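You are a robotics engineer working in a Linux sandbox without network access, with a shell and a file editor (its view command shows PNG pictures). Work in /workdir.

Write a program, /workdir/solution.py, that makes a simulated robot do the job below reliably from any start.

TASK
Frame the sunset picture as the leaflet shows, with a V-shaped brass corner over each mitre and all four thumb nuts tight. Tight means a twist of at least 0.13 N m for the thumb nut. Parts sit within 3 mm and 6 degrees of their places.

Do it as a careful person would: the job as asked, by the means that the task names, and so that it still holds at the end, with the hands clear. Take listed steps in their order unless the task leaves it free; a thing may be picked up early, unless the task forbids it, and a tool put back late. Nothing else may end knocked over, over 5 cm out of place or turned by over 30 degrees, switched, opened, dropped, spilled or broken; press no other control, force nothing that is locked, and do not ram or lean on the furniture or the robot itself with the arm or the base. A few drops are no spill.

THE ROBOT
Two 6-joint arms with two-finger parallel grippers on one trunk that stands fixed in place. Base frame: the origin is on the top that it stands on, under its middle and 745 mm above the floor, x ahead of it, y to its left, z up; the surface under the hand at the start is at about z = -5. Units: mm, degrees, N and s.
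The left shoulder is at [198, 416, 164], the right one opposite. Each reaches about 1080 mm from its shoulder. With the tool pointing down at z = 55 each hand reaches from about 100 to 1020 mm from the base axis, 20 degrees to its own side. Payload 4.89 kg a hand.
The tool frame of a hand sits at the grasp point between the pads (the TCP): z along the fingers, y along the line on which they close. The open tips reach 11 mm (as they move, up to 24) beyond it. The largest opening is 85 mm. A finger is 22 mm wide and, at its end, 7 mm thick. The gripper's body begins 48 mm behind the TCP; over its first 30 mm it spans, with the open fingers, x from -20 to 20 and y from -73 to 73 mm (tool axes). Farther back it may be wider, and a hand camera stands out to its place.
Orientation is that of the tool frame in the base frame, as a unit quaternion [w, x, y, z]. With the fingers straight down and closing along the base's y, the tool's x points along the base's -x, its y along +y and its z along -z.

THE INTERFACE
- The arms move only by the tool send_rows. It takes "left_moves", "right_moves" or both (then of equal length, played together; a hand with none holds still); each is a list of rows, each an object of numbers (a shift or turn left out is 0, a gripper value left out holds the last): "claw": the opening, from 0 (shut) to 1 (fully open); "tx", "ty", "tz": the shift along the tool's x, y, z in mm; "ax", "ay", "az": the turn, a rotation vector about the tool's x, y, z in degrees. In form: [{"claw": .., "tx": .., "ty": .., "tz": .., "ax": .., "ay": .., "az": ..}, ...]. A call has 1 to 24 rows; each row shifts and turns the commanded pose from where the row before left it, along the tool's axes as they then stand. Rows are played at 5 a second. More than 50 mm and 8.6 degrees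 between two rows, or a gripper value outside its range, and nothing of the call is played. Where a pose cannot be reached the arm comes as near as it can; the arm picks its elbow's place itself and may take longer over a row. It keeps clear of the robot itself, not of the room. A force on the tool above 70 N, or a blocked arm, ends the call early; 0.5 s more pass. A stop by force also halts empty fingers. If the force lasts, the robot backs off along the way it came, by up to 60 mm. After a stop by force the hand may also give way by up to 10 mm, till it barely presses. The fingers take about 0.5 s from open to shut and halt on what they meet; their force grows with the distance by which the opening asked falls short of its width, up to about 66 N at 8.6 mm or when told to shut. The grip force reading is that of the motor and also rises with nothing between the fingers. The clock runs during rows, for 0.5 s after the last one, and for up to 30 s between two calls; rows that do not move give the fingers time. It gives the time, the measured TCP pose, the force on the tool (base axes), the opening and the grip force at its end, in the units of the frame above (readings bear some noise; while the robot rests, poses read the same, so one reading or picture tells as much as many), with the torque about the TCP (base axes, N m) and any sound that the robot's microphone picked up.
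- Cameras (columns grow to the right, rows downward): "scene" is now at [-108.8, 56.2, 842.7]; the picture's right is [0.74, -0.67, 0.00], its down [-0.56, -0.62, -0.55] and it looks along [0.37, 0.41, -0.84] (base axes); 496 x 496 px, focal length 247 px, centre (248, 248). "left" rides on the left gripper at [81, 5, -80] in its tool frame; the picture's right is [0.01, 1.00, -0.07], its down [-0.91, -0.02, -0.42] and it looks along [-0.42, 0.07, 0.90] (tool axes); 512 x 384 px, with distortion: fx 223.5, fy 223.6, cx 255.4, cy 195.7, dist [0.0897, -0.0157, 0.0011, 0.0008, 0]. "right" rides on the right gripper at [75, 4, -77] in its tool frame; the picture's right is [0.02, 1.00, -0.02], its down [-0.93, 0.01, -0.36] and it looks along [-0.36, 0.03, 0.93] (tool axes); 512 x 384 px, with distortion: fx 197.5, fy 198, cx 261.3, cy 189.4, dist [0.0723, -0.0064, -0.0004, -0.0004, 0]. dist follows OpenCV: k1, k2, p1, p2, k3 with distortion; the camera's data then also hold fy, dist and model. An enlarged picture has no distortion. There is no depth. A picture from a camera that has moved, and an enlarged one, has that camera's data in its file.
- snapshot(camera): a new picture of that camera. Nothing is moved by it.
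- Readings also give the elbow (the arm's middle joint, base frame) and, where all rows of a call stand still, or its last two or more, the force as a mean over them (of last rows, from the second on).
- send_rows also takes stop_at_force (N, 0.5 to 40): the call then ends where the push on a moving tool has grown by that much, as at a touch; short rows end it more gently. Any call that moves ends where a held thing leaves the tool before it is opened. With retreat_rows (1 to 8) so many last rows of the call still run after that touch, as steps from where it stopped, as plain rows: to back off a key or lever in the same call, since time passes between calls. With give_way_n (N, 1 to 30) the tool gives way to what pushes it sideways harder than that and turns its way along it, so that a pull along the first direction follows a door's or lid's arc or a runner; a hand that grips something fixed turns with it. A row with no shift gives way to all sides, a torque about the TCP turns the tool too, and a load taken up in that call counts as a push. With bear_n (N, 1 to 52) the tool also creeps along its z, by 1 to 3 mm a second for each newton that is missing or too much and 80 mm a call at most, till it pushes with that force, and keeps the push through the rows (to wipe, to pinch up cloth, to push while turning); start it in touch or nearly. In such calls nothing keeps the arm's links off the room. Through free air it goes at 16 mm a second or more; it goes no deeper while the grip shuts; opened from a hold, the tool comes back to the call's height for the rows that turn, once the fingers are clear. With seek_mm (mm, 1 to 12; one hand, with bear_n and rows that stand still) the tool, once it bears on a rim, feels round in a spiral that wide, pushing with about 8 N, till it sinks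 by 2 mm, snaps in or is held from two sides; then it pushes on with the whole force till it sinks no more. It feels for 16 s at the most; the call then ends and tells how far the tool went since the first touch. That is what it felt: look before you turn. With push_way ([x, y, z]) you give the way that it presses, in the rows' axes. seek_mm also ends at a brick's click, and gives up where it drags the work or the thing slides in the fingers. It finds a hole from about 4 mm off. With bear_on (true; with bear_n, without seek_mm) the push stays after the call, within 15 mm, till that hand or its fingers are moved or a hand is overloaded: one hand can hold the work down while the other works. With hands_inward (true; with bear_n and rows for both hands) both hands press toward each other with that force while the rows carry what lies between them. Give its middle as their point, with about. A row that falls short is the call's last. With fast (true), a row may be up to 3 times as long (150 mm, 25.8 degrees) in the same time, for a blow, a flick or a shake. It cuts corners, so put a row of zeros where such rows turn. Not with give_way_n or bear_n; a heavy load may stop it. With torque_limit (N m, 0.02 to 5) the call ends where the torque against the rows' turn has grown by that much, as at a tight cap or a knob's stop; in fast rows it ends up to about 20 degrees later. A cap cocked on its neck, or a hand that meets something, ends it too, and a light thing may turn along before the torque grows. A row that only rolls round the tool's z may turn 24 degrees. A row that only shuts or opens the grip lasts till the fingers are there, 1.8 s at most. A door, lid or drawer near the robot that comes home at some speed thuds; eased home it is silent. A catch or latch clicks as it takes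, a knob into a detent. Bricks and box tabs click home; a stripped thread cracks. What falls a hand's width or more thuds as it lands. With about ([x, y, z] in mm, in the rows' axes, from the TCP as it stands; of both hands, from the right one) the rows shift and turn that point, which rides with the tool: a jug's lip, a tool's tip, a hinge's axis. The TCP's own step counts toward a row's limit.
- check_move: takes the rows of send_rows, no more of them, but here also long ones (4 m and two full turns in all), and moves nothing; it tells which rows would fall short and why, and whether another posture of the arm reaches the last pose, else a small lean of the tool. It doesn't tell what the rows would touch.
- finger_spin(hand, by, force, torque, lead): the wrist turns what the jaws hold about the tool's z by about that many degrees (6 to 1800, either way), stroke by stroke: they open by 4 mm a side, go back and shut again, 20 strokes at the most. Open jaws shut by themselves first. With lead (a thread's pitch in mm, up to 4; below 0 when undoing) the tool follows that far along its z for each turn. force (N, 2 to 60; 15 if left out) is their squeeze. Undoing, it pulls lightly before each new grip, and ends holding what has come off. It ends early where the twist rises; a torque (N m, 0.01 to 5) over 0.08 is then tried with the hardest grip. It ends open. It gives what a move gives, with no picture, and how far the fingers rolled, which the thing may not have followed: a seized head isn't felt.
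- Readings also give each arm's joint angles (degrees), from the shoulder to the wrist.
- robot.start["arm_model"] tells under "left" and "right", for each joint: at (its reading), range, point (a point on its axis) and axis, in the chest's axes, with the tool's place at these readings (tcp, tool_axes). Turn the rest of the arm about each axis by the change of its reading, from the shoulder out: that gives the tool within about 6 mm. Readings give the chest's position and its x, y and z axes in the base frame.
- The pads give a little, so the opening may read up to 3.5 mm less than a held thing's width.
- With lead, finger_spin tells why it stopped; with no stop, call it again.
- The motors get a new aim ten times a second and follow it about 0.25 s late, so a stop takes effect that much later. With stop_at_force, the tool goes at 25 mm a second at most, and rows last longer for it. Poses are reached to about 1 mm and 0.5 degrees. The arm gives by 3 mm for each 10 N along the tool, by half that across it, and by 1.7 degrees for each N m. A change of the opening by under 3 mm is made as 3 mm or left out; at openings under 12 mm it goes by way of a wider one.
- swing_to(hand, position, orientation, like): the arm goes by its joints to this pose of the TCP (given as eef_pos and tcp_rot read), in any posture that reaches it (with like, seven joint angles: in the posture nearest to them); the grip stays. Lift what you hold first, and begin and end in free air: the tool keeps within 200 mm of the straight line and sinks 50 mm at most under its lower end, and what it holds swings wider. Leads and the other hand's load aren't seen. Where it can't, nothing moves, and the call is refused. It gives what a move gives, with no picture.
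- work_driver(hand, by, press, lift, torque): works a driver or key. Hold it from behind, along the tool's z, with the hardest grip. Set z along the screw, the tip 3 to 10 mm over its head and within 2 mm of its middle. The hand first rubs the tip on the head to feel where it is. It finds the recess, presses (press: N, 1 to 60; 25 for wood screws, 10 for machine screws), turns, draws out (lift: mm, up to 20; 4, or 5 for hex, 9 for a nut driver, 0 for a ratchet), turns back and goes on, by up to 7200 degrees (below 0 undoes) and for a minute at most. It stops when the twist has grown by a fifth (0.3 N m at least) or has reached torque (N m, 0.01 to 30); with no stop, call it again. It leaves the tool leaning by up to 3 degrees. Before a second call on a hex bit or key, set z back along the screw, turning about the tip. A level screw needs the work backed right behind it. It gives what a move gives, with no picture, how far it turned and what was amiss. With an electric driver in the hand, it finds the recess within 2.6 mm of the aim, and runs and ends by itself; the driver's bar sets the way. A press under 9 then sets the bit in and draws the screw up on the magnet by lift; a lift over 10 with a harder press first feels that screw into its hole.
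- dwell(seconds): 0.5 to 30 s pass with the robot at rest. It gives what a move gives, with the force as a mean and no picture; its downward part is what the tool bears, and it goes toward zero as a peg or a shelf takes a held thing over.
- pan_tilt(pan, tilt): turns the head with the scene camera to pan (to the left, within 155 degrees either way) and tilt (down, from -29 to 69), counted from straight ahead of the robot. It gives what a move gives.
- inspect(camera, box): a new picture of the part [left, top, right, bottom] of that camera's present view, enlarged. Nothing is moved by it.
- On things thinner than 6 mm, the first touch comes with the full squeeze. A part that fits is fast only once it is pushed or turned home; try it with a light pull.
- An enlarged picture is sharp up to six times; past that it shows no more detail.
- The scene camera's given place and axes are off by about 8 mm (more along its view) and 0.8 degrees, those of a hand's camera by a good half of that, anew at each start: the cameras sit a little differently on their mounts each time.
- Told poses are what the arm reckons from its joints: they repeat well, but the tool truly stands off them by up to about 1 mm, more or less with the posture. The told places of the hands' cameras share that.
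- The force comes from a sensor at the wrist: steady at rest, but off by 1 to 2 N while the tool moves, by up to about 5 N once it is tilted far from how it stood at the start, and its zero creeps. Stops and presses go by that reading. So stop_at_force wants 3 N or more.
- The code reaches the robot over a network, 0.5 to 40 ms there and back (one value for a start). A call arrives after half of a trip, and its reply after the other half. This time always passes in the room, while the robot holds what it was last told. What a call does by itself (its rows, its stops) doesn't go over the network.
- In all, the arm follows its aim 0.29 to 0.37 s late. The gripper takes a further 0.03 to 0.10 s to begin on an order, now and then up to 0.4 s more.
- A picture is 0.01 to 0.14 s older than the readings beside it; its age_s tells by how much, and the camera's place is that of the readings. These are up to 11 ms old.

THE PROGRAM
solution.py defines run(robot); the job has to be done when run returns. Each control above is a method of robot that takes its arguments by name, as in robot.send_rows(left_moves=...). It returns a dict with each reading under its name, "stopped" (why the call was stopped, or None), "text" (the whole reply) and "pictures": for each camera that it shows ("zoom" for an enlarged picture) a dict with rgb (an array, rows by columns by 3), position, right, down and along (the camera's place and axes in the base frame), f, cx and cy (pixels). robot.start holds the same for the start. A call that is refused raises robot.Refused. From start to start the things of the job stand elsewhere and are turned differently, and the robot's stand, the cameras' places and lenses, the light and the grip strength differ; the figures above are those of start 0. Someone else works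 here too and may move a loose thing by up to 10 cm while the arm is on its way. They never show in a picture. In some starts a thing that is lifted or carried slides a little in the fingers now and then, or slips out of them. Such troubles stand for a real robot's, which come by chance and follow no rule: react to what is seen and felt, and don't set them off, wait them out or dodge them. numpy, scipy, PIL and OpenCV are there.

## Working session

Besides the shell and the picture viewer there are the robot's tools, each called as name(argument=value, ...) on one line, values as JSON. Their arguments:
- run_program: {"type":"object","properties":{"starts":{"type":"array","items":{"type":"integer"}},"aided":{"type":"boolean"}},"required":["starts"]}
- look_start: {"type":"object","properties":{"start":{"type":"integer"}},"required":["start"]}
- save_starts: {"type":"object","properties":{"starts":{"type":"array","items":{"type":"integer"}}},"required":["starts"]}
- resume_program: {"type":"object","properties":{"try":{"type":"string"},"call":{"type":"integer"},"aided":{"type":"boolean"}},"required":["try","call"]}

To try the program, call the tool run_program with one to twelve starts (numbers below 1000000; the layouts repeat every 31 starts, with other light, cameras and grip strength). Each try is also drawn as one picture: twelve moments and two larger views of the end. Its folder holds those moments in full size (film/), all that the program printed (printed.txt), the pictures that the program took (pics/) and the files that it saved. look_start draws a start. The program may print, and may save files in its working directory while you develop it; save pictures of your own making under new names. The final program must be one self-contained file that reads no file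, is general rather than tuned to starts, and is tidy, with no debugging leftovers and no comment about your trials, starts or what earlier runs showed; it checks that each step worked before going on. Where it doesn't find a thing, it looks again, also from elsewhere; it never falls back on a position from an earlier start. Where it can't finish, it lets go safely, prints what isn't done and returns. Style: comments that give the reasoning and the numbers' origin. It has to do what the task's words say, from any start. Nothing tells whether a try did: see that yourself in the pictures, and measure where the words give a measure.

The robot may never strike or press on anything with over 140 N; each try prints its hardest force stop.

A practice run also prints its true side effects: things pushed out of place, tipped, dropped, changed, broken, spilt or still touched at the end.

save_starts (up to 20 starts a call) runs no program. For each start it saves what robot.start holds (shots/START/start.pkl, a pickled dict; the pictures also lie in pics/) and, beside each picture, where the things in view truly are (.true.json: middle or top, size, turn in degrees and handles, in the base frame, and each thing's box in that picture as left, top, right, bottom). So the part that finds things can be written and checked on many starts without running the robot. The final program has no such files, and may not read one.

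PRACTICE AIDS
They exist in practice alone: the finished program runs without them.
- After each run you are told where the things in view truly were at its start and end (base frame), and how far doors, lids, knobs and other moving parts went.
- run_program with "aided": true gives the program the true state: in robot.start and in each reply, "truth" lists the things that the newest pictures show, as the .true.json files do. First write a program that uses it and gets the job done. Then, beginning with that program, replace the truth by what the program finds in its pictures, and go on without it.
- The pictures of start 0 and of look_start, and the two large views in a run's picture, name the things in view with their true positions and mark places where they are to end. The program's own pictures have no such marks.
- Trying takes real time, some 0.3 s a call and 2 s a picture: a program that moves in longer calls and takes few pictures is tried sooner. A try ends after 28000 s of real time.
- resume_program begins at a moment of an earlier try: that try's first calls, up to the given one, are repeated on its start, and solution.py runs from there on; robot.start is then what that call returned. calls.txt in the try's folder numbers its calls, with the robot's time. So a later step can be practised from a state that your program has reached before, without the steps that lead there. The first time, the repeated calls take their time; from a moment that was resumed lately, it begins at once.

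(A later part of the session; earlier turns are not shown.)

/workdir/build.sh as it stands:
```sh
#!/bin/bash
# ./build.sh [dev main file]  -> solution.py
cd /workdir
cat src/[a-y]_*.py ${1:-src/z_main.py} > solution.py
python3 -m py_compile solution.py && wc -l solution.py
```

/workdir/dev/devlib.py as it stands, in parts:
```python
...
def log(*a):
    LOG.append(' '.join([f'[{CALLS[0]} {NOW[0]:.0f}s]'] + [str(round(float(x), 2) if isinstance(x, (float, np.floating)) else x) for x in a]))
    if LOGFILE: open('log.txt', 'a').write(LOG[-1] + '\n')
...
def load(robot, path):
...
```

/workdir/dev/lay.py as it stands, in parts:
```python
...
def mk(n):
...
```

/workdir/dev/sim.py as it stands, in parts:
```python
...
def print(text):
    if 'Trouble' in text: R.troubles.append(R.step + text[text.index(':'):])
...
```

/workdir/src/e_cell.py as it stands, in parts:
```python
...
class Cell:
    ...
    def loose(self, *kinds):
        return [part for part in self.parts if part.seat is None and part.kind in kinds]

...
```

```bash
cd /workdir && cat src/b_arm.py
```

```text
# ---------------------------------------------------------------------------------------------------------------------
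# The arms

LANDING = np.array([0.3, 0.3, 0.3, 0.1, 0.1, 0.1])  # the scatter of the pose read about the pose commanded
NOTHING = np.zeros((0, 3))
TIPS = (11.0, 7.0)  # half the size of the shut finger tips, along the tool's x and y


def tip_reach(opening):
    """How far the finger tips reach beyond the TCP: they swing on 57 mm links, from 11 mm (open) to 24 mm (shut)."""
    return np.sqrt(57.15 ** 2 - (opening / 2 - 4.9) ** 2) - 32.7


class Chain:
    """An arm's kinematics from robot.start['arm_model'], and its links as rows of spheres."""

    def __init__(self, model, chest):
        used = [i for i, axis in enumerate(model['axis']) if np.any(axis)]
        self.used = used
        self.at = np.array(model['at'])[used]
        self.range = np.array(model['range'])[used]
        self.points = apply(chest, model['point'])[used]
        self.axes = unit(np.array(model['axis'])[used] @ chest[:3, :3].T)
        u, _, vt = np.linalg.svd(np.array(model['tool_axes']).T)
        self.tool = shift(*model['tcp'])
        self.tool[:3, :3] = u @ vt
        self.tool = chest @ self.tool
        self.base = self.points[0]
        self.roll_sign = np.sign(self.axes[5] @ self.tool[:3, 2])
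        # The joint housings and tubes, with radii as the scene camera shows them.
        base, shoulder, elbow, wrist1, wrist2, flange = self.points
        side = unit(shoulder - base)
        wrist3 = flange - 100 * self.tool[:3, 2]
        tubes = [(0, base - [0, 0, 100], base + [0, 0, 20], 66), (0, base, shoulder + 20 * side, 62),
                 (1, shoulder, elbow + 131 * side, 52), (2, elbow + 150 * side, elbow, 58), (2, elbow, wrist1, 42),
                 (3, wrist1 - 20 * side, wrist2, 42), (4, wrist2, wrist3, 42),
                 (5, wrist3 - 20 * self.tool[:3, 2], flange + 35 * self.tool[:3, 2], 42)]
        balls = [(link, a + share * (b - a), radius) for link, a, b, radius in tubes
                 for share in np.linspace(0, 1, 2 + int(np.linalg.norm(b - a) / radius))]
        # The knuckles (73 mm to either side) and the hand camera on its bracket.
        hand = [((0, y, z), 22) for y in (-50, -25, 0, 25, 50) for z in (-75, -50)]
        hand += [((x, y, z), 24) for x, z in ((55, -115), (84, -100)) for y in (-10, 15)]
        balls += [(5, apply(self.tool, point), radius) for point, radius in hand]
        self.link, self.centres, self.radii = (np.array(column) for column in zip(*balls))
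        self.swings = np.linalg.norm((self.centres - base)[:, :2], axis=1) > 1

    def links(self, joints):
        poses, pose = [], np.eye(4)
        for point, axis, angle in zip(self.points, self.axes, np.radians(joints - self.at)):
            step = np.eye(4)
            step[:3, :3] = cv2.Rodrigues(axis * angle)[0]
            step[:3, 3] = point - step[:3, :3] @ point
            pose = pose @ step
            poses.append(pose)
        return np.array(poses)

    def forward(self, joints):
        return self.links(joints)[-1] @ self.tool

    def spheres(self, joints):
        poses = self.links(joints)[self.link]
        return np.einsum('nij,nj->ni', poses[:, :3, :3], self.centres) + poses[:, :3, 3]

    def follow(self, pose, joints):
        """The joint angles for a pose, by damped Newton steps from nearby ones; None where it is out of reach."""
        joints = np.array(joints, float)
        for _ in range(30):
            links = self.links(joints)
            tool = links[-1] @ self.tool
            error = np.r_[pose[:3, 3] - tool[:3, 3], 200 * cv2.Rodrigues(pose[:3, :3] @ tool[:3, :3].T)[0].ravel()]
            if np.linalg.norm(error) < 0.02:
                return joints
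            axes = np.einsum('nij,nj->ni', links[:, :3, :3], self.axes)
            points = np.einsum('nij,nj->ni', links[:, :3, :3], self.points) + links[:, :3, 3]
            jacobian = np.c_[np.cross(axes, tool[:3, 3] - points), 200 * axes].T
            step = np.degrees(np.linalg.solve(jacobian.T @ jacobian + 10 * np.eye(6), jacobian.T @ error))
            joints += step * min(1, 25 / np.abs(step).max())
        return None

    def solve(self, pose):
        """The joint angles for a pose with the elbow up and the wrist over the tool, or None."""
        joints = np.array([0, 0, 100, 100, 90, 0.0])
        wrist = pose[:3, 3] - 242 * pose[:3, 2] - self.base
        here = self.forward(joints)[:3, 3] - self.base
        swing = np.degrees(np.arctan2(wrist[1], wrist[0]) - np.arctan2(here[1], here[0]))
        joints[0] = (swing * self.axes[0, 2] + 180) % 360 - 180
        joints[5] = self.roll_sign * yaw_of(inverse(self.forward(joints)) @ pose)
        joints = self.follow(pose, joints)
        if joints is None:
            return None
        joints[5] = (joints[5] + 180) % 360 - 180
        return joints if self.slack(joints) > 0 else None

    def slack(self, joints):
        """Degrees to the nearest joint limit, less a margin. A stretched elbow and a flat wrist count as limits, and
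        so do the angles at which check_move has the arm meet itself: 159 at the elbow, -58 at the shoulder."""
        limits = np.minimum(joints - self.range[:, 0], self.range[:, 1] - joints).min() - 4
        return min(limits, joints[2] - 25, 70 - abs(joints[4] - 90), 2 * (158 - joints[2]), joints[1] + 55)


class Arm:
    """One arm: its last readings, the pose last commanded (rows count from that one) and what it holds."""

    def __init__(self, cell, name):
        start = cell.robot.start
        chest = shift(*start['chest position'])
        chest[:3, :3] = np.array(start['chest axes']).T
        self.cell, self.name = cell, name
        self.chain = Chain(start['arm_model'][name], chest)
        self.aim, self.doubt = self.pose, np.diag(LANDING ** 2)
        self.parking = self.joints
        self.held = self.hold = self.source = None  # the part in the fingers, the tool's pose on it, and where it lay
        self.barred = []  # joint angles at which the robot would not let the arm go on
        self.lowered = False  # whether the fingers are down among things
        self.mounts = []  # the camera's told pose on the tool, once for each picture
        self.camera_error = np.zeros(6)
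        self.calibrated = False
        self.note_mount(start['pictures'][name])

    def reading(self, what):
        return self.cell.readings[f'{self.name}_{what}']

    @property
    def pose(self):
        w, x, y, z = self.reading('tcp_rot')
        pose = shift(*self.reading('eef_pos'))
        pose[:3, :3] = Rotation.from_quat([x, y, z, w]).as_matrix()
        return pose

    @property
    def joints(self):
        return np.array(self.reading('joint angles'))[self.chain.used]

    @property
    def force(self):
        return np.array(self.reading('force'))

    @property
    def torque(self):
        return np.array(self.reading('wrist_torque'))

    @property
    def opening(self):
        return self.reading('opening')

    @property
    def load(self):
        """Points on what the hand holds, in the tool frame."""
        return apply(inverse(self.hold), self.held.hull()) if self.held else NOTHING

    def note_mount(self, data):
        self.mounts.append(inverse(self.pose) @ told_pose(data))

    @property
    def mount(self):
        """The told pose of the camera on the tool. The mean evens out the rounding of the tool's quaternion."""
        first = self.mounts[0]
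        return first @ motion(np.median([six_of(inverse(first) @ mount) for mount in self.mounts], axis=0))

    def rows(self, poses):
        """Rows from the commanded pose through these poses, and where they end. A step too long for a row is split.

        Rows are rounded to 0.1 mm and degrees, so each one takes up what the rounding of the last has left over."""
        rows, here = [], self.aim
        for pose in poses:
            distance, angle = apart(here, pose)
            count, first = int(max(distance / 49, angle / 8.3)) + 1, here
            for i in range(1, count + 1):
                step = np.round(six_of(inverse(here) @ between(first, pose, i / count)), 1)
                rows.append(dict(zip(('tx', 'ty', 'tz', 'ax', 'ay', 'az'), step.tolist())))
                here = here @ motion(step)
        return rows, here

    def send(self, rows, **options):
        """Plays rows. True if the force or torque limit that was asked for ended them; any other stop is trouble."""
        reply = self.cell.call('send_rows', **{f'{self.name}_moves': rows}, **options)
        stopped = reply['stopped'] or ''
        if 'out of reach' in reply['text']:
            self.barred.append(self.joints)
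            stopped = stopped or 'a pose is out of reach'
        if stopped:
            self.reset_aim()
        if stopped and 'asked' not in stopped:
            raise (Slipped if 'left the tool' in stopped else Blocked)(f'the {self.name} arm: {stopped}')
        return bool(stopped)

    def play(self, poses, opening=None, **options):
        """Moves through the poses, one row each. True if a touch ended the move."""
        rows, end = self.rows(poses)
        path = sum(abs(row[key]) for row in rows for key in ('tx', 'ty', 'tz'))
        if opening is not None:
            rows[0]['claw'] = float(np.clip(opening / 85, 0, 1))
        if any(self.send(rows[i:i + 24], **options) for i in range(0, len(rows), 24)):
            return True
        back = inverse(end) @ self.aim
        self.aim = end
        # The commanded pose is never told, and 0.1 degrees of error in it grow to 1 mm over a long move. So a Kalman
        # filter corrects it from each landing in free air.
        carry = np.kron(np.eye(2), back[:3, :3])
        carry[:3, 3:] = np.radians(np.cross(back[:3, 3], back[:3, :3].T).T)
        self.doubt = carry @ self.doubt @ carry.T + np.diag(LANDING ** 2) / 25
        error = six_of(inverse(self.aim) @ self.pose)
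        if path > 50 and not options and np.max(np.abs(error) / LANDING) > 8:  # a stop under load has thrown it off
            self.reset_aim()
        elif path > 2 and not options:
            gain = self.doubt @ np.linalg.inv(self.doubt + np.diag(LANDING ** 2))
            self.aim, self.doubt = self.aim @ motion(gain @ error), self.doubt - gain @ self.doubt
        return False

    def reset_aim(self):
        """After a stop the robot counts from where the tool stands."""
        self.aim, self.doubt = self.pose, np.diag(LANDING ** 2)

    def line(self, goal, step=30.0, **options):
        """Moves straight to the goal in rows of this many mm."""
        distance, angle = apart(self.aim, goal)
        count = int(max(distance / step, angle / min(8, step))) + 1
        return self.play([between(self.aim, goal, (i + 1) / count) for i in range(count)], **options)

    def rise(self, height):
        """Straight up, gently at first."""
        self.play([shift(z=height * share) @ self.aim for share in (0.06, 0.18, 0.36, 0.64, 1)])
        self.lowered = False

    def lower(self, goal, force=4.0, step=3.0):
        """Moves straight to the goal unless something is touched; the tool then barely presses on that."""
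        self.lowered = True
        return self.line(goal, step, stop_at_force=force)

    def grip(self, opening):
        self.play([self.aim], opening=opening)

    def settle(self, goal):
        """Goes to a pose in free air. The joints stick within 0.5 mm, so a poor landing is made anew from aside."""
        self.line(goal)
        for attempt in range(3):
            if np.hypot(*(inverse(goal) @ self.pose)[:2, 3]) < 0.45 + 0.1 * attempt:
                break
            self.play([goal @ shift(2, 2 - 4 * (attempt % 2), -2), goal, goal])

    def roll(self, angle, advance=0.0, **options):
        """Advances along the tool, then turns the last joint to this angle in the 24 degree rows allowed for that."""
        degrees = angle - self.chain.roll_sign * self.joints[5]
        count = int(abs(degrees) / 23.9) + 1
        step = round(degrees / count, 1)
        self.aim = self.aim @ lying(0, 0, advance, step * count)
        return self.send([{'tz': advance}] + [{'az': step}] * count, **options)

    def rub(self, shifts, force):
        """Bears down with this force while it goes through level shifts from where it stands."""
        start = self.aim
        way = {'push_way': np.round(-start[2, :3], 3).tolist()} if tilt_of(start) > 5 else {}
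        self.play([shift(*each) @ start for each in ((0, 0), *shifts, shifts[-1])], bear_n=force, **way)
        # The push stays on after the call, and the arm gives 0.3 mm for each newton of it.
        self.aim = shift(*shifts[-1][:2], self.pose[2, 3] - 0.3 * force - start[2, 3]) @ start
        self.doubt[2, 2] += 1
```

```bash
cd /workdir && python3 dev/sim.py 12 43 74 105 | cut -c1-500; cat > dev/t91.py <<'EOF'
exec(open('/workdir/dev/lay.py').read())
cell=mk(12)
for t in cell.things: builtins.print(t['name'],t['centre'],t['yaw'],t['size'], round(np.hypot(t['centre'][0]-60,t['centre'][1]-420)))
builtins.print(cell.leaflet.round(2), cell.scale, cell.table)
c=cell.left.chain
builtins.print(c.points.round(),c.range)
for n in range(31):
    W=mk(n); builtins.print(n,[(round(np.linalg.norm((p.centre-c.base)[:2]))) for p in W.loose('picture','pane')],end='; ')
EOF
python3 dev/t91.py
```

```text
12 2s 49 leaflet=104@0.5 sheet=230@0.98 arm=185@0.14  [' 0', ' 0']    ['2: the picture cannot be brought to the panel.', 'FAILED']
12 2s 47 leaflet=104@0.5 sheet=230@0.98 arm=185@0.14  [' 0', ' 0']    ['2: the picture cannot be brought to the panel.', 'FAILED']
12 2s 41 leaflet=104@0.5 sheet=230@0.98 arm=185@0.14  [' 0', ' 0']   ['2l', '2l'] ['2: the picture cannot be brought to the panel.', 'FAILED']
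12 2s 41 leaflet=104@0.5 sheet=230@0.98 arm=185@0.14  [' 0', ' 0']   ['2l', '2l'] ['2: the picture cannot be brought to the panel.', 'FAILED']
frame back panel [546.0, 645.0, 18.0] -48.0 [246.0, 195.0, 50.0] 536
sunset picture [877.0, 918.0, 77.0] -38.0 [207.0, 155.0, 3.0] 957
black spacer [630.0, 898.0, 7.0] -121.0 [207.0, 155.0, 5.0] 744
cream window mount [772.0, 769.0, 5.0] -130.0 [207.0, 155.0, 3.0] 793
clear pane [893.0, 965.0, 77.0] -38.0 [207.0, 155.0, 3.0] 995
long frame rail [510.0, 469.0, 5.0] -48.0 [246.0, 27.0, 23.0] 453
short frame rail [475.0, 426.0, 5.0] -43.0 [194.0, 27.0, 23.0] 415
long frame rail [428.0, 389.0, 5.0] -39.0 [246.0, 27.0, 23.0] 369
short frame rail [408.0, 339.0, 5.0] -38.0 [194.0, 27.0, 23.0] 357
brass corner [368.0, 289.0, 7.0] -127.0 [55.0, 55.0, 4.0] 335
brass corner [422.0, 246.0, 7.0] 60.0 [55.0, 55.0, 4.0] 402
brass corner [474.0, 194.0, 7.0] -132.0 [55.0, 55.0, 4.0] 472
brass corner [529.0, 136.0, 7.0] -140.0 [55.0, 55.0, 4.0] 548
thumb nut [605.0, 450.0, 0.0] 9.0 [20.0, 20.0, 14.0] 546
thumb nut [609.0, 322.0, 0.0] -27.0 [20.0, 20.0, 14.0] 558
thumb nut [745.0, 518.0, 0.0] 60.0 [20.0, 20.0, 14.0] 692
thumb nut [617.0, 243.0, 0.0] -168.0 [20.0, 20.0, 14.0] 584
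[[  0.79   0.62   0.   776.16]
 [ -0.62   0.79   0.   412.88]
 [  0.     0.     1.    -7.07]
 [  0.     0.     0.     1.  ]] 1.0336134453781514 -7.0651260504201705
[[ 60. 420. 164.]
 [140. 307. 164.]
 [-12. 361. 579.]
 [308. 586. 571.]
 [381. 483. 571.]
 [463. 540. 471.]] [[-170.  170.]
 [ -95.  112.]
 [   2.  164.]
 [ -66.  273.]
 [-170.  170.]
 [-175.  175.]]
0 [676, 720]; 1 [227, 234]; 2 [348, 375]; 3 [266, 287]; 4 [307, 289]; 5 [257, 280]; 6 [354, 386]; 7 [350, 336]; 8 [314, 345]; 9 [262, 281]; 10 [204, 210]; 11 [670, 710]; 12 [957, 995]; 13 [475, 513]; 14 [228]; 15 [341, 359]; 16 [322, 330]; 17 [271, 296]; 18 [299, 312]; 19 [258, 238]; 20 [383, 359]; 21 [435, 401]; 22 [217, 207]; 23 [287, 305]; 24 [280, 313]; 25 [243, 247]; 26 [342, 359]; 27 [361, 336]; 28 [393, 423]; 29 [319, 329]; 30 [223, 226]; 
```

View /workdir/shots/12/pics/000_scene.png

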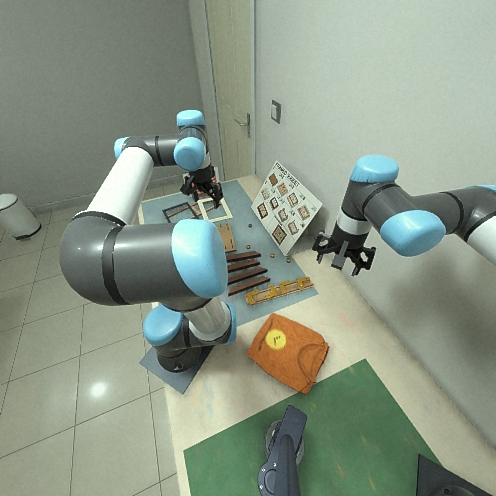

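```bash
cd /workdir; grep -v -E "send_rows$|snapshot$|inspect$|dwell$|pan_tilt$" runs/061_start456/calls.txt | head; cat dev/b.sh; cat dev/devmain.py 2>/dev/null | head -70; ls dev/*.py | tr '\n' ' '
```

```text
#!/bin/bash
# dev/b.sh [last step] [attempts] [resume dir] [resume step]
cd /workdir; { cat src/z_main.py dev/devlib.py dev/tail.py; echo "LAST = ${1:-99}"; echo "ATTEMPTS = ${2:-4}"; if [ -n "$3" ]; then echo "RESUME = ('$3', $4)"; grep "STEP $4\b" runs/$3/log.txt >&2; else echo "RESUME = None"; fi; } > dev/_m.py; ./build.sh dev/_m.py
dev/_m.py dev/aim.py dev/aim2.py dev/aimdata.py dev/ba.py dev/ba2.py dev/dat.py dev/devlib.py dev/drops.py dev/ed.py dev/ev.py dev/final.py dev/fits.py dev/geo.py dev/geo2.py dev/inject.py dev/lay.py dev/lib0.py dev/m1.py dev/m2.py dev/m3.py dev/mkthings.py dev/mm.py dev/mont.py dev/off.py dev/p5.py dev/p6.py dev/p7.py dev/p8.py dev/pp.py dev/probe1.py dev/show.py dev/showdata.py dev/sil.py dev/sim.py dev/slides.py dev/slips.py dev/swing.py dev/t1.py dev/t10.py dev/t11.py dev/t12.py dev/t2.py dev/t20.py dev/t21.py dev/t22.py dev/t23.py dev/t24.py dev/t25.py dev/t26.py dev/t27.py dev/t28.py dev/t29.py dev/t3.py dev/t30.py dev/t31.py dev/t32.py dev/t33.py dev/t34.py dev/t35.py dev/t36.py dev/t37.py dev/t4.py dev/t40.py dev/t40b.py dev/t41.py dev/t42.py dev/t43.py dev/t44.py dev/t45.py dev/t46.py dev/t47.py dev/t48.py dev/t49.py dev/t4b.py dev/t5.py dev/t50.py dev/t51.py dev/t52.py dev/t53.py dev/t54.py dev/t55.py dev/t6.py dev/t60.py dev/t61.py dev/t62.py dev/t63.py dev/t64.py dev/t65.py dev/t66.py dev/t67.py dev/t68.py dev/t69.py dev/t7.py dev/t70.py dev/t71.py dev/t72.py dev/t73.py dev/t74.py dev/t75.py dev/t76.py dev/t77.py dev/t8.py dev/t9.py dev/t90.py dev/t91.py dev/tab.py dev/tail.py dev/tr.py dev/v0.py dev/why.py 
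```

```bash
cd /workdir && cat dev/tail.py && dev/b.sh 11 9 && wc -l solution.py
```

```text
def print(text):
    log(text)
    if not text.startswith('Done'): builtins.print(f'[{CALLS[0]}]', text[:150], flush=True)
def run(robot):
    global LOGFILE
    LOGFILE = True; index = -1
    try:
        if RESUME: cell = load(robot, f'/workdir/runs/{RESUME[0]}/state_{RESUME[1]}.pkl')
        else: cell = Cell(robot); START[0] = dict(robot.start, pictures={k: dict(v, rgb=None) for k, v in robot.start['pictures'].items()})
        if RESUME and len(RESUME) > 2:
            kind, x, y, CALLS[0] = RESUME[2:]; cell.astray.add(kind); part = cell.loose(kind)[0]; part.pose = lying(x, y, cell.table, yaw_of(part.pose))
            for a in cell.left, cell.right: a.reset_aim()
            cell.working = max((cell.left, cell.right), key=lambda a: np.abs(a.joints - a.parking).max())
        if os.path.exists('/workdir/dev/hook.py') and RESUME: exec(open('/workdir/dev/hook.py').read(), dict(globals(), cell=cell))
        for index, step in list(enumerate(STEPS))[RESUME[1] if RESUME else 0:LAST]:
            save(cell, index); log('STEP', index, step[0])
            if not carry_out(cell, *step): print(f'NOT DONE from step {index}'); break
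        else: save(cell, index + 1); log('STEP', index + 1)
        if cell.panel: cell.attempt = 0; cell.view(cell.working, cell.panel.pose[:3, 3], 230); log('final panel', P(cell.panel.pose), cell.scale)
        carry_out(cell, 'taking the hands clear', lambda cell: cell.park(cell.working))
    except Exception: builtins.print(traceback.format_exc()[-700:])
    builtins.print(f'end step {index} sim {NOW[0]:.0f} real {time.time() - T0:.0f} cpu {time.process_time():.0f}')
    dump()
2922 solution.py
2922 solution.py
```

run_program(starts=[449,456,446,477], aided=true)

```text
start 449: the program ran to its end; ended at 800 s after 452 calls; force stops 0; side effects: none; picture: runs/062_start449/film.png
truly, at the start (base frame, mm): frame back panel middle [317.0, 143.0, 13.0], turned -10.0 degrees; black spacer middle [282.0, 388.0, 2.0], turned -96.0 degrees; cream window mount middle [460.0, 370.0, 3.0], turned -102.0 degrees; long frame rail middle [553.0, -280.0, 0.0], turned 7.0 degrees; short frame rail middle [225.0, -162.0, 0.0], turned -4.0 degrees; long frame rail middle [330.0, -205.0, 0.0], turned -171.0 degrees; short frame rail middle [202.0, -6.0, 0.0], turned 6.0 degrees; brass corner middle [282.0, -330.0, 3.0], turned -96.0 degrees; brass corner middle [364.0, -345.0, 3.0], turned -118.0 degrees; brass corner middle [451.0, -358.0, 3.0], turned -93.0 degrees; brass corner middle [533.0, -363.0, 3.0], turned 108.0 degrees; thumb nut middle [474.0, 25.0, -4.0], turned -13.0 degrees; thumb nut middle [386.0, -55.0, -4.0], turned -34.0 degrees; thumb nut middle [486.0, -10.0, -4.0], turned 125.0 degrees; framing leaflet middle [650.0, -11.0, 115.0], turned -96.0 degrees; light switch rocker middle [781.0, 322.0, 443.0], turned to 7.0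 degrees (shut -7.0, open 7.0)
truly, at the end (base frame, mm): frame back panel middle [317.0, 144.0, 13.0], turned -10.0 degrees; sunset picture middle [317.0, 145.0, 4.0], turned 170.0 degrees; cream window mount middle [317.0, 145.0, 11.0], turned -10.0 degrees; clear pane middle [317.0, 145.0, 14.0], turned -10.0 degrees; long frame rail middle [303.0, 69.0, 13.0], turned -10.0 degrees; short frame rail middle [414.0, 126.0, 13.0], turned 80.0 degrees; long frame rail middle [331.0, 219.0, 13.0], turned 170.0 degrees; short frame rail middle [220.0, 162.0, 13.0], turned -100.0 degrees; brass corner middle [282.0, -330.0, 3.0], turned -96.0 degrees; brass corner middle [364.0, -345.0, 3.0], turned -118.0 degrees; brass corner middle [451.0, -358.0, 3.0], turned -93.0 degrees; brass corner middle [533.0, -363.0, 3.0], turned 108.0 degrees; thumb nut middle [469.0, 215.0, -4.0], turned -119.0 degrees; thumb nut middle [474.0, 25.0, -4.0], turned -13.0 degrees; thumb nut middle [386.0, -55.0, -4.0], turned -34.0 degrees; thumb nut middle [486.0, -10.0, -4.0], turned 125.0 degrees
truly, parts that move: light switch rocker turns from -7 (shut) to 7 (open) degrees: 7 at the start, 7 to 7 on the way, 7 at the end; door lever turns from 0 (shut) to 40 (open) degrees: -0 at the start, -0 to -0 on the way, -0 at the end
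[245] Trouble with a long rail: the left arm finds no clear way to [326. 100.  92.].
[267] Trouble with a long rail: the left arm finds no clear way to [326. 100.  93.].
[291] Trouble with a long rail: the left arm finds no clear way to [325. 100.  92.].
end step 10 sim 800 real 814 cpu 92

start 456: the program ran to its end; ended at 2068 s after 970 calls; force stops 0; side effects: none; picture: runs/062_start456/film.png
truly, at the start (base frame, mm): frame back panel middle [280.0, 15.0, 16.0], turned -179.0 degrees; sunset picture middle [257.0, 512.0, 75.0], turned 6.0 degrees; black spacer middle [422.0, 334.0, 0.0], turned -89.0 degrees; cream window mount middle [222.0, 320.0, 5.0], turned -86.0 degrees; long frame rail middle [327.0, -125.0, 2.0], turned 4.0 degrees; short frame rail middle [46.0, -231.0, 2.0], turned 112.0 degrees; long frame rail middle [350.0, -180.0, 2.0], turned -1.0 degrees; short frame rail middle [338.0, -293.0, 2.0], turned 3.0 degrees; brass corner middle [370.0, -393.0, 5.0], turned 106.0 degrees; brass corner middle [451.0, -370.0, 5.0], turned 110.0 degrees; brass corner middle [531.0, -339.0, 5.0], turned 95.0 degrees; brass corner middle [606.0, -320.0, 5.0], turned -70.0 degrees; thumb nut middle [387.0, 199.0, -2.0], turned -132.0 degrees; thumb nut middle [431.0, -55.0, -2.0], turned 30.0 degrees; thumb nut middle [480.0, -136.0, -2.0], turned -96.0 degrees; thumb nut middle [468.0, -306.0, -2.0], turned 7.0 degrees
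truly, at the end (base frame, mm): frame back panel middle [284.0, 78.0, 16.0], turned 162.0 degrees; sunset picture middle [284.0, 78.0, 7.0], turned 161.0 degrees; cream window mount middle [284.0, 78.0, 15.0], turned -18.0 degrees; clear pane middle [285.0, 78.0, 18.0], turned 162.0 degrees; long frame rail middle [311.0, 158.0, 16.0], turned 162.0 degrees; short frame rail middle [180.0, 112.0, 16.0], turned -109.0 degrees; long frame rail middle [258.0, -2.0, 16.0], turned -19.0 degrees; short frame rail middle [389.0, 43.0, 16.0], turned 71.0 degrees; thumb nut middle [387.0, 199.0, -2.0], turned -132.0 degrees; thumb nut middle [431.0, -55.0, -2.0], turned 30.0 degrees; thumb nut middle [480.0, -136.0, -2.0], turned -96.0 degrees
truly, parts that move: light switch rocker turns from -7 (shut) to 7 (open) degrees: 7 at the start, 7 to 7 on the way, 7 at the end
[204] Trouble with the picture: the picture does not lie flat on the panel.
[222] Trouble with the picture: the fingers missed the picture.
[241] Trouble with the picture: the fingers missed the picture.
[264] Trouble with the picture: the fingers missed the picture.
[282] Trouble with the picture: there is no room for a finger under the picture.
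[302] Trouble with the picture: the fingers missed the picture.
[319] Trouble with the picture: there is no room for a finger under the picture.
[341] Trouble with the picture: the left arm: stopped in row 13 (left hand): the held thing left the tool; the commanded pose is now the measured one.
[516] Trouble with a long rail: the long rail is not where it seemed to be.
[580] Trouble with a long rail: the long rail is not where it seemed to be.
[607] Trouble with a long rail: no long rail is in sight.
[648] Trouble with a long rail: the long rail is not where it seemed to be.
[791] Trouble with a short rail: the left arm: stopped in row 6 (left hand): the held thing left the tool; the commanded pose is now the measured one.
[924] Trouble with a short rail: the short rail slipped from the fingers.
[925] Trouble letting go: the left arm: stopped in row 1 (left hand): the held thing left the tool; the commanded pose is now the measured one.
end step 10 sim 2068 real 2256 cpu 537

start 446: the program ran to its end; ended at 560 s after 222 calls; force stops 0; side effects: none; picture: runs/062_start446/film.png
truly, at the start (base frame, mm): frame back panel middle [546.0, 645.0, 18.0], turned -48.0 degrees; sunset picture middle [877.0, 918.0, 77.0], turned -38.0 degrees; black spacer middle [630.0, 898.0, 7.0], turned -121.0 degrees; cream window mount middle [772.0, 769.0, 5.0], turned -130.0 degrees; clear pane middle [893.0, 965.0, 77.0], turned -38.0 degrees; long frame rail middle [510.0, 469.0, 5.0], turned -48.0 degrees; short frame rail middle [475.0, 426.0, 5.0], turned -43.0 degrees; long frame rail middle [428.0, 389.0, 5.0], turned -39.0 degrees; short frame rail middle [408.0, 339.0, 5.0], turned -38.0 degrees; brass corner middle [368.0, 289.0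, 7.0], turned -127.0 degrees; brass corner middle [422.0, 246.0, 7.0], turned 60.0 degrees; brass corner middle [474.0, 194.0, 7.0], turned -132.0 degrees; brass corner middle [529.0, 136.0, 7.0], turned -140.0 degrees; thumb nut middle [605.0, 450.0, 0.0], turned 9.0 degrees; thumb nut middle [609.0, 322.0, 0.0], turned -27.0 degrees; thumb nut middle [745.0, 518.0, 0.0], turned 60.0 degrees
truly, at the end (base frame, mm): frame back panel middle [546.0, 645.0, 18.0], turned -48.0 degrees; black spacer middle [630.0, 898.0, 7.0], turned -121.0 degrees; cream window mount middle [772.0, 769.0, 5.0], turned -130.0 degrees; long frame rail middle [510.0, 469.0, 5.0], turned -48.0 degrees; short frame rail middle [475.0, 426.0, 5.0], turned -43.0 degrees; long frame rail middle [428.0, 389.0, 5.0], turned -39.0 degrees; short frame rail middle [408.0, 339.0, 5.0], turned -38.0 degrees; brass corner middle [368.0, 289.0, 7.0], turned -127.0 degrees; brass corner middle [422.0, 246.0, 7.0], turned 60.0 degrees; brass corner middle [474.0, 194.0, 7.0], turned -132.0 degrees; brass corner middle [529.0, 136.0, 7.0], turned -140.0 degrees; thumb nut middle [605.0, 450.0, 0.0], turned 9.0 degrees; thumb nut middle [745.0, 518.0, 0.0], turned 60.0 degrees
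[60] Trouble with the picture: the picture cannot be brought to the panel.
[69] Trouble with the picture: the picture cannot be brought to the panel.
[90] Trouble with the picture: the picture cannot be brought to the panel.
[111] Trouble with the picture: the picture cannot be brought to the panel.
[131] Trouble with the picture: the picture cannot be brought to the panel.
[152] Trouble with the picture: the picture cannot be brought to the panel.
[173] Trouble with the picture: the picture cannot be brought to the panel.
[196] Trouble with the picture: the picture cannot be brought to the panel.
[217] Trouble with the picture: the picture cannot be brought to the panel.
[218] NOT DONE from step 2
end step 2 sim 560 real 639 cpu 231

start 477: the program ran to its end; ended at 527 s after 207 calls; force stops 0; side effects: none; picture: runs/062_start477/film.png
truly, at the start (base frame, mm): frame back panel middle [546.0, 645.0, 18.0], turned -48.0 degrees; sunset picture middle [877.0, 918.0, 77.0], turned -38.0 degrees; black spacer middle [630.0, 898.0, 7.0], turned -121.0 degrees; cream window mount middle [772.0, 769.0, 5.0], turned -130.0 degrees; clear pane middle [893.0, 965.0, 77.0], turned -38.0 degrees; long frame rail middle [510.0, 469.0, 5.0], turned -48.0 degrees; short frame rail middle [475.0, 426.0, 5.0], turned -43.0 degrees; long frame rail middle [428.0, 389.0, 5.0], turned -39.0 degrees; short frame rail middle [408.0, 339.0, 5.0], turned -38.0 degrees; brass corner middle [368.0, 289.0, 7.0], turned -127.0 degrees; brass corner middle [422.0, 246.0, 7.0], turned 60.0 degrees; brass corner middle [474.0, 194.0, 7.0], turned -132.0 degrees; brass corner middle [529.0, 136.0, 7.0], turned -140.0 degrees; thumb nut middle [605.0, 450.0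, 0.0], turned 9.0 degrees; thumb nut middle [609.0, 322.0, 0.0], turned -27.0 degrees; thumb nut middle [745.0, 518.0, 0.0], turned 60.0 degrees
truly, at the end (base frame, mm): frame back panel middle [546.0, 645.0, 18.0], turned -48.0 degrees; sunset picture middle [877.0, 918.0, 77.0], turned -38.0 degrees; black spacer middle [632.0, 906.0, 7.0], turned -124.0 degrees; cream window mount middle [766.0, 768.0, 5.0], turned -133.0 degrees; long frame rail middle [510.0, 469.0, 5.0], turned -48.0 degrees; short frame rail middle [475.0, 426.0, 5.0], turned -43.0 degrees; long frame rail middle [428.0, 389.0, 5.0], turned -39.0 degrees; short frame rail middle [408.0, 339.0, 5.0], turned -38.0 degrees; brass corner middle [368.0, 289.0, 7.0], turned -127.0 degrees; brass corner middle [422.0, 246.0, 7.0], turned 60.0 degrees; brass corner middle [474.0, 194.0, 7.0], turned -132.0 degrees; brass corner middle [529.0, 136.0, 7.0], turned -140.0 degrees; thumb nut middle [605.0, 450.0, 0.0], turned 9.0 degrees; thumb nut middle [745.0, 518.0, 0.0], turned 60.0 degrees; thumb nut middle [617.0, 243.0, 0.0], turned -168.0 degrees
[61] Trouble with the picture: the picture cannot be brought to the panel.
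[65] Trouble with the picture: the picture cannot be brought to the panel.
[83] Trouble with the picture: the picture cannot be brought to the panel.
[101] Trouble with the picture: the picture cannot be brought to the panel.
[120] Trouble with the picture: the picture cannot be brought to the panel.
[140] Trouble with the picture: the picture cannot be brought to the panel.
[164] Trouble with the picture: the picture cannot be brought to the panel.
[185] Trouble with the picture: the picture cannot be brought to the panel.
[202] Trouble with the picture: the picture cannot be brought to the panel.
[203] NOT DONE from step 2
end step 2 sim 528 real 612 cpu 228
```

```bash
cd /workdir; grep -v "   seen" runs/062_start456/log.txt | awk -F'[][ ]' '$2<400' | cut -c1-200 | head -110
```

```text
[0 0s] STEP 0 finding the kit
[9 12s] leaflet 0.55 [538.6 -70.   -5.    4.    0. ]
[29 41s] leaflet 0.55 [531.7 -65.   -5.    2.    0. ]
[29 41s] leaflet [531.8 -64.5  -5.    3.4   0. ] 209.32 0.91
[29 41s] panels [(0.63, 1.05, 278, 12), (0.39, 1.01, 278, 13), (0.23, 1.09, 274, 16), (0.21, 1.09, 274, 16), (0.13, 1.09, 301, -15), (0.13, 0.89, 259, 27), (0.13, 1.05, 302, -15), (0.12, 0.93, 265, 2)
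[56 86s] calibration left 9 [-0.37  4.75  0.83  0.41 -0.29  0.05 -1.21 -2.3  -4.18 -0.14  1.04 -0.02] 0.95
[58 94s] touch -0.41 0
[59 96s] refit [-0.37  4.77  1.21  0.43 -0.29  0.06 -1.2  -2.31 -4.59 -0.16  1.04 -0.04] 0.95
[59 96s] leaflet 0.53 [537.1 -70.   -9.4   2.    0. ]
[59 96s] leaflet [532.6 -60.9  -9.4   1.7   0. ] 210.63 0.86
[59 96s] Done: finding the kit.
[59 96s] STEP 1 measuring the right camera
[90 167s] calibration right 9 [ 0.51  0.68  6.32 -0.02 -0.61 -0.14 -1.44 -0.2   0.47 -0.09  1.04 -0.03] 0.93
[90 167s] Done: measuring the right camera.
[90 167s] STEP 2 the picture
[99 186s] picture [234.  521.4  74.6  -2.8  90. ] 0.53
[99 186s] printed 12.55 wood -0.16
[99 186s] plans [(13, 1, (), -1), (12, 1, (), -1), (11, 1, (), 1)] 6
[103 200s] grip picture 5.6 3.11
[108 212s] panel [0.05 0.15 0.02] 0.98
[109 212s] peaks [] [] 1.23 4.44
[112 218s] foot short 4.21
[116 229s] square 16.81 5.71 [ 0.1  0.  -0.8]
[123 237s] panel [0.14 0.06 0.03] 0.98
[124 237s] peaks [] [] 1.28 2.9
[127 244s] foot short 1.37
[134 261s] touch 13.48 0
[137 266s] touch 13.48 0
[140 272s] touch 20.88 0
[143 277s] touch 13.48 0
[146 284s] touch 6.28 0
[149 289s] touch 13.38 0
[150 291s] nudge [20.88 13.48  6.28 13.38]
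[153 299s] rubbed 12.38 [-2.5  1.   4.7]
[156 304s] touch 13.78 0
[159 310s] touch 13.38 0
[162 315s] touch 20.88 0
[165 321s] touch 13.48 0
[168 327s] touch 6.08 0
[171 333s] touch 13.58 0
[172 334s] nudge [20.88 13.48  6.08 13.58]
[175 342s] rubbed 11.08 [-1.8  1.2  3.4]
[178 348s] touch 13.48 0
[181 353s] touch 13.68 0
[184 358s] touch 20.78 0
[187 364s] touch 13.28 0
[190 370s] touch 6.38 0
[193 376s] touch 13.48 0
[194 378s] nudge [20.78 13.28  6.38 13.48]
[197 386s] rubbed 9.98 [-1.7  0.4  3.3]
[200 391s] touch 13.68 0
[203 397s] touch 13.28 0
[204 398s] Trouble with the picture: the picture does not lie flat on the panel.
[211 405s] fallen picture [260.1  15.4  20.    0.2   8.2] 0.77
[217 420s] fallen picture [260.1  15.6  20.    0.2   8.3] 0.81
[217 420s] plans [(7, 1, (28, np.float64(18.0)), -1), (5, 1, (28, np.float64(18.0)), 1), (4, 1, (38, np.float64(18.0)), -1)] 6
[219 442s] scoop left 1 28 62.21 18.0
[222 451s] grip picture 0.0 5.11
[222 451s] Trouble with the picture: the fingers missed the picture.
[231 461s] fallen picture [260.4  34.8  20.3 175.4   8.1] 0.75
[237 476s] fallen picture [260.3  35.   20.2 175.4   8.2] 0.79
[237 476s] plans [(10, 1, (20, np.float64(18.0)), -1), (8, 1, (20, np.float64(18.0)), 1), (7, 1, (28, np.float64(18.0)), -1)] 14
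[239 499s] scoop left 1 20 69.78 18.0
[241 505s] grip picture 0.0 5.11
[241 505s] Trouble with the picture: the fingers missed the picture.
[251 520s] fallen picture [262.8  55.   20.  170.7   7.9] 0.75
[259 545s] fallen picture [262.7  55.   19.8 170.7   8. ] 0.79
[259 545s] plans [(5, 1, (28, np.float64(14.0)), -1), (5, 1, (20, np.float64(8.0)), -1), (3, 1, (28, np.float64(14.0)), 1)] 18
[262 571s] scoop left 1 20 70.39 8.0
[264 578s] grip picture 0.0 5.11
[264 578s] Trouble with the picture: the fingers missed the picture.
[273 589s] fallen picture [264.3  64.5  19.8 167.8   7.7] 0.75
[279 604s] fallen picture [264.1  64.4  19.6 167.8   8.2] 0.8
[279 604s] plans [(4, 1, (28, np.float64(12.0)), -1), (4, 1, (38, np.float64(18.0)), -1), (4, 1, (38, np.float64(18.0)), -1)] 20
[282 634s] scoop left 1 38 52.12 3.46
[282 634s] Trouble with the picture: there is no room for a finger under the picture.
[292 648s] fallen picture [264.   64.6  19.9 167.7   8.3] 0.76
[298 664s] fallen picture [264.1  64.5  19.8 167.7   8.3] 0.8
[298 664s] plans [(4, 1, (38, np.float64(18.0)), -1), (4, 1, (38, np.float64(18.0)), -1), (2, 1, (28, np.float64(8.0)), -1)] 20
[300 686s] scoop left 1 28 62.53 8.0
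[302 690s] grip picture 0.0 5.11
[302 690s] Trouble with the picture: the fingers missed the picture.
[311 700s] fallen picture [265.9  72.   20.2 165.5   8.1] 0.77
[317 715s] fallen picture [265.8  72.1  19.8 165.5   8.3] 0.8
[317 715s] plans [(7, 1, (20, np.float64(12.0)), -1), (5, 1, (28, np.float64(14.0)), -1), (5, 1, (20, np.float64(12.0)), 1)] 24
[319 739s] scoop left 1 38 52.78 2.9
[319 739s] Trouble with the picture: there is no room for a finger under the picture.
[328 750s] fallen picture [265.3  72.1  19.6 165.5   7.9] 0.76
[334 765s] fallen picture [265.4  72.2  19.8 165.5   7.9] 0.8
[334 765s] plans [(7, 1, (20, np.float64(12.0)), -1), (6, 1, (28, np.float64(16.0)), -1), (5, 1, (20, np.float64(12.0)), 1)] 24
[336 790s] scoop left 1 28 62.0 16.0
[339 798s] grip picture 3.2 5.11
[341 803s]    TEXT stopped in row 13 (left hand): the held thing left the tool; the commanded pose is now the measured one
[341 803s] Trouble with the picture: the left arm: stopped in row 13 (left hand): the held thing left the tool; the commanded pose is now the measured one.
[348 810s] fallen picture [315.8 -40.   31.7  12.5  11.9] 0.77
[354 826s] fallen picture [315.8 -40.   31.7  12.4  11.9] 0.8
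[354 826s] plans [(9, -1, (20, np.float64(18.0)), -1), (7, 1, (20, np.float64(14.0)), -1), (7, -1, (20, np.float64(18.0)), 1)] 26
[356 849s] scoop left 1 28 58.04 16.0
[359 858s] grip picture 3.2 5.11
[363 864s] panel [-1.65  6.17  1.76] 0.3
[366 868s] panel [ -5.35 -63.75 -18.43] 0.98
[369 871s] panel [ 0.24 -0.05  0.07] 0.97
[370 871s] peaks [63.] [29.53] 2.33 29.53
[373 878s] foot short 9.88
[377 888s] square 15.71 9.31 [-2.2  1.1  2.3]
[384 896s] panel [ 0.08  0.33 -0.05] 0.97
[385 896s] peaks [54.5] [37.06] 2.33 37.06
[388 903s] foot short -2.96
[395 921s] touch -0.02 0
[398 928s] touch 0.08 0
```

```bash
cd /workdir && cat dev/devlib.py | head -90; cat > dev/t92.py <<'EOF'
import glob,re,pickle,numpy as np
rows=[]
for d in sorted(glob.glob('/workdir/runs/0[4-9]*')):
    try: L=open(d+'/log.txt').read(); tr=pickle.load(open(d+'/trace.pkl','rb'))
    except Exception: continue
    m=re.search(r'\[(\d+) \d+s\] picture \[([^\]]*)\] ([\d.]+)',L)
    if not m: continue
    P=np.array(m.group(2).split(),float)
    pk=re.search(r'peaks \[([^\]]*)\] \[([^\]]*)\] (\S+) (\S+)',L)
    print(d[14:],m.group(1),P[[0,1,3]],m.group(3),pk and pk.group(1), end=' | ' if len(rows)%2==0 else '\n'); rows.append(1)
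    if len(rows)==1: print(type(tr), (list(tr[5].keys()) if isinstance(tr[5],dict) else [type(x) for x in tr[5]]))
    if len(rows)>3: break
EOF
python3 dev/t92.py
```

```text
import pickle, os, time, traceback, builtins
np.set_printoptions(suppress=True, precision=2, linewidth=200)
TRACE = []; CALLS = [0]; TRUTH = {}; DEBUG = []; START = [None]; NOW = [0]; LOG = []; T0 = time.time()
def log(*a):
    LOG.append(' '.join([f'[{CALLS[0]} {NOW[0]:.0f}s]'] + [str(round(float(x), 2) if isinstance(x, (float, np.floating)) else x) for x in a]))
    if LOGFILE: open('log.txt', 'a').write(LOG[-1] + '\n')
LOGFILE = False
_call = Cell.call
def call(self, name, **kw):
    CALLS[0] += 1
    r = _call(self, name, **kw); NOW[0] = r.get('time', NOW[0])
    if r.get('truth'): TRUTH['now'] = r['truth']
    TRACE.append(dict(call=CALLS[0], name=name, args=kw, **{k: v for k, v in r.items() if k != 'pictures'}))
    for line in r.get('text', '').split('\n'):
        if any(w in line.lower() for w in ('sound', 'heard', 'left the', 'slid', 'short', 'thud', 'crack', 'click')): log('   TEXT', line[:200])
    return r
Cell.call = call
def P(pose): return np.r_[pose[:3, 3], yaw_of(pose), tilt_of(pose)].round(1)
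def save(cell, name):
    part = lambda p: {k: v for k, v in p.__dict__.items() if not k.startswith('nominal')}
    state = dict(cell={k: v for k, v in cell.__dict__.items() if k not in ('parts', 'left', 'right', 'panel', 'robot', 'working', 'readings')}, parts=[part(p) for p in cell.parts], panel=part(cell.panel) if cell.panel else None,
                 readings={k: v for k, v in cell.readings.items() if k not in ('pictures', 'truth')}, working=cell.working.name,
                 arms={a.name: {k: v for k, v in a.__dict__.items() if k not in ('cell', 'chain')} for a in (cell.left, cell.right)}, calls=CALLS[0], start=START[0])
    pickle.dump(state, open(f'state_{name}.pkl', 'wb'))
def load(robot, path):
    state = pickle.load(open(path, 'rb'))
    class Fake: start = state['start']
    cell = Cell(Fake); cell.robot = robot; START[0] = state['start']
    cell.__dict__.update(state['cell']); cell.readings.update(state['readings']); cell.readings.update(robot and robot.start or {}); cell.working = getattr(cell, state['working'])
    def part(d):
        p = Part(d['kind'], d['pose'], d['scale']); p.__dict__.update(d); return p
    cell.parts = [part(d) for d in state['parts']]; cell.panel = part(state['panel']) if state['panel'] else None
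    for a in (cell.left, cell.right): a.__dict__.update(state['arms'][a.name])
    CALLS[0] = state['calls']
    return cell
NAMES = {'frame back panel': 'panel', 'sunset picture': 'picture', 'black spacer': 'spacer', 'cream window mount': 'mount', 'clear pane': 'pane',
         'long frame rail': 'long rail', 'short frame rail': 'short rail', 'brass corner': 'corner', 'thumb nut': 'nut'}
def truth_pose(t, s):
    k = NAMES[t['name']]; T = lying(*t['centre'], t['yaw'])
    if k == 'panel': return T @ shift(z=(13 - 24.25) * s)
    if k in ('picture', 'pane') and t['tilt'] > 45: return T @ turn('x', 90) @ shift(z=-1.5 * s)
    if k in THICKNESS: return T @ shift(z=-THICKNESS[k] / 2 * s)
    if k in RAIL_HALF: return T @ turn('z', 180) @ shift(0, -3 * s, -11 * s)
    if k == 'corner': return T @ turn('z', 180) @ shift(17.5 * s, 17.5 * s, -2 * s)
    return T @ shift(z=-6.75 * s)
def from_truth(cell, things):
    s = [t for t in things if t['name'] == 'frame back panel'][0]['size'][0] / 238
    cell.scale = s
    for t in things:
        if t['name'] in NAMES:
            p = Part(NAMES[t['name']], truth_pose(t, s), s)
            if p.kind == 'panel': cell.panel = p
            else: cell.parts.append(p)
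        if t['name'] == 'framing leaflet': cell.leaflet = lying(*t['centre'][:2], t['foot_top_z'][0], t['yaw'] + 90) @ shift(-t['size'][1] / 2)
FITS = []; PICS = []
def pack(p): return dict({k: v for k, v in p.__dict__.items() if k not in ('clear', 'grain')}, rgb=cv2.imencode('.jpg', p.rgb.astype(np.uint8), [cv2.IMWRITE_JPEG_QUALITY, 97, cv2.IMWRITE_JPEG_SAMPLING_FACTOR, cv2.IMWRITE_JPEG_SAMPLING_FACTOR_444])[1])
def unpack(d):
    p = Picture.__new__(Picture); p.__dict__.update(d); p.rgb = cv2.imdecode(d['rgb'], 1).astype(np.float32); return p
_fit_pose = fit_pose
def fit_pose(pictures, outline, pose, spread, reaches=(4, 2, 1), frame=None, hidden=(), tolerance=0.7):
    r = _fit_pose(pictures, outline, pose, spread, reaches, frame, hidden, tolerance)
    if LOGFILE: FITS.append(dict(call=CALLS[0], pictures=[pack(p) for p in pictures], outline=outline.columns(), pose=pose, spread=spread, reaches=reaches, frame=frame, hidden=hidden, tolerance=tolerance, result=r))
    return r
_init = Picture.__init__
def init(self, *a, **k):
    _init(self, *a, **k); self.call = CALLS[0]; self.truth = TRUTH.get('now')
    if LOGFILE:
        PICS.append(self)
        if len(PICS) > 12: PICS[-13] = pack(PICS[-13])
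Picture.__init__ = init
def dump():
    pickle.dump(TRACE, open('trace.pkl', 'wb'))
    pickle.dump(dict(fits=FITS, debug=DEBUG), open('fits.pkl', 'wb')); pickle.dump([p if isinstance(p, dict) else pack(p) for p in PICS], open('pics.pkl', 'wb'))
040_start130 93 [ 283.8  694.1 -177.6] 0.58 57.75 | <class 'list'> ['call', 'name', 'args', 'stopped', 'text', 'taken', 'truth']
040_start134 94 [264.  430.8   2.2] 0.66 57.75
040_start137 94 [312.8 821.2 179.8] 0.63 56.25 | 040_start148 93 [284.6 587.4   3.8] 0.69 58.75
```

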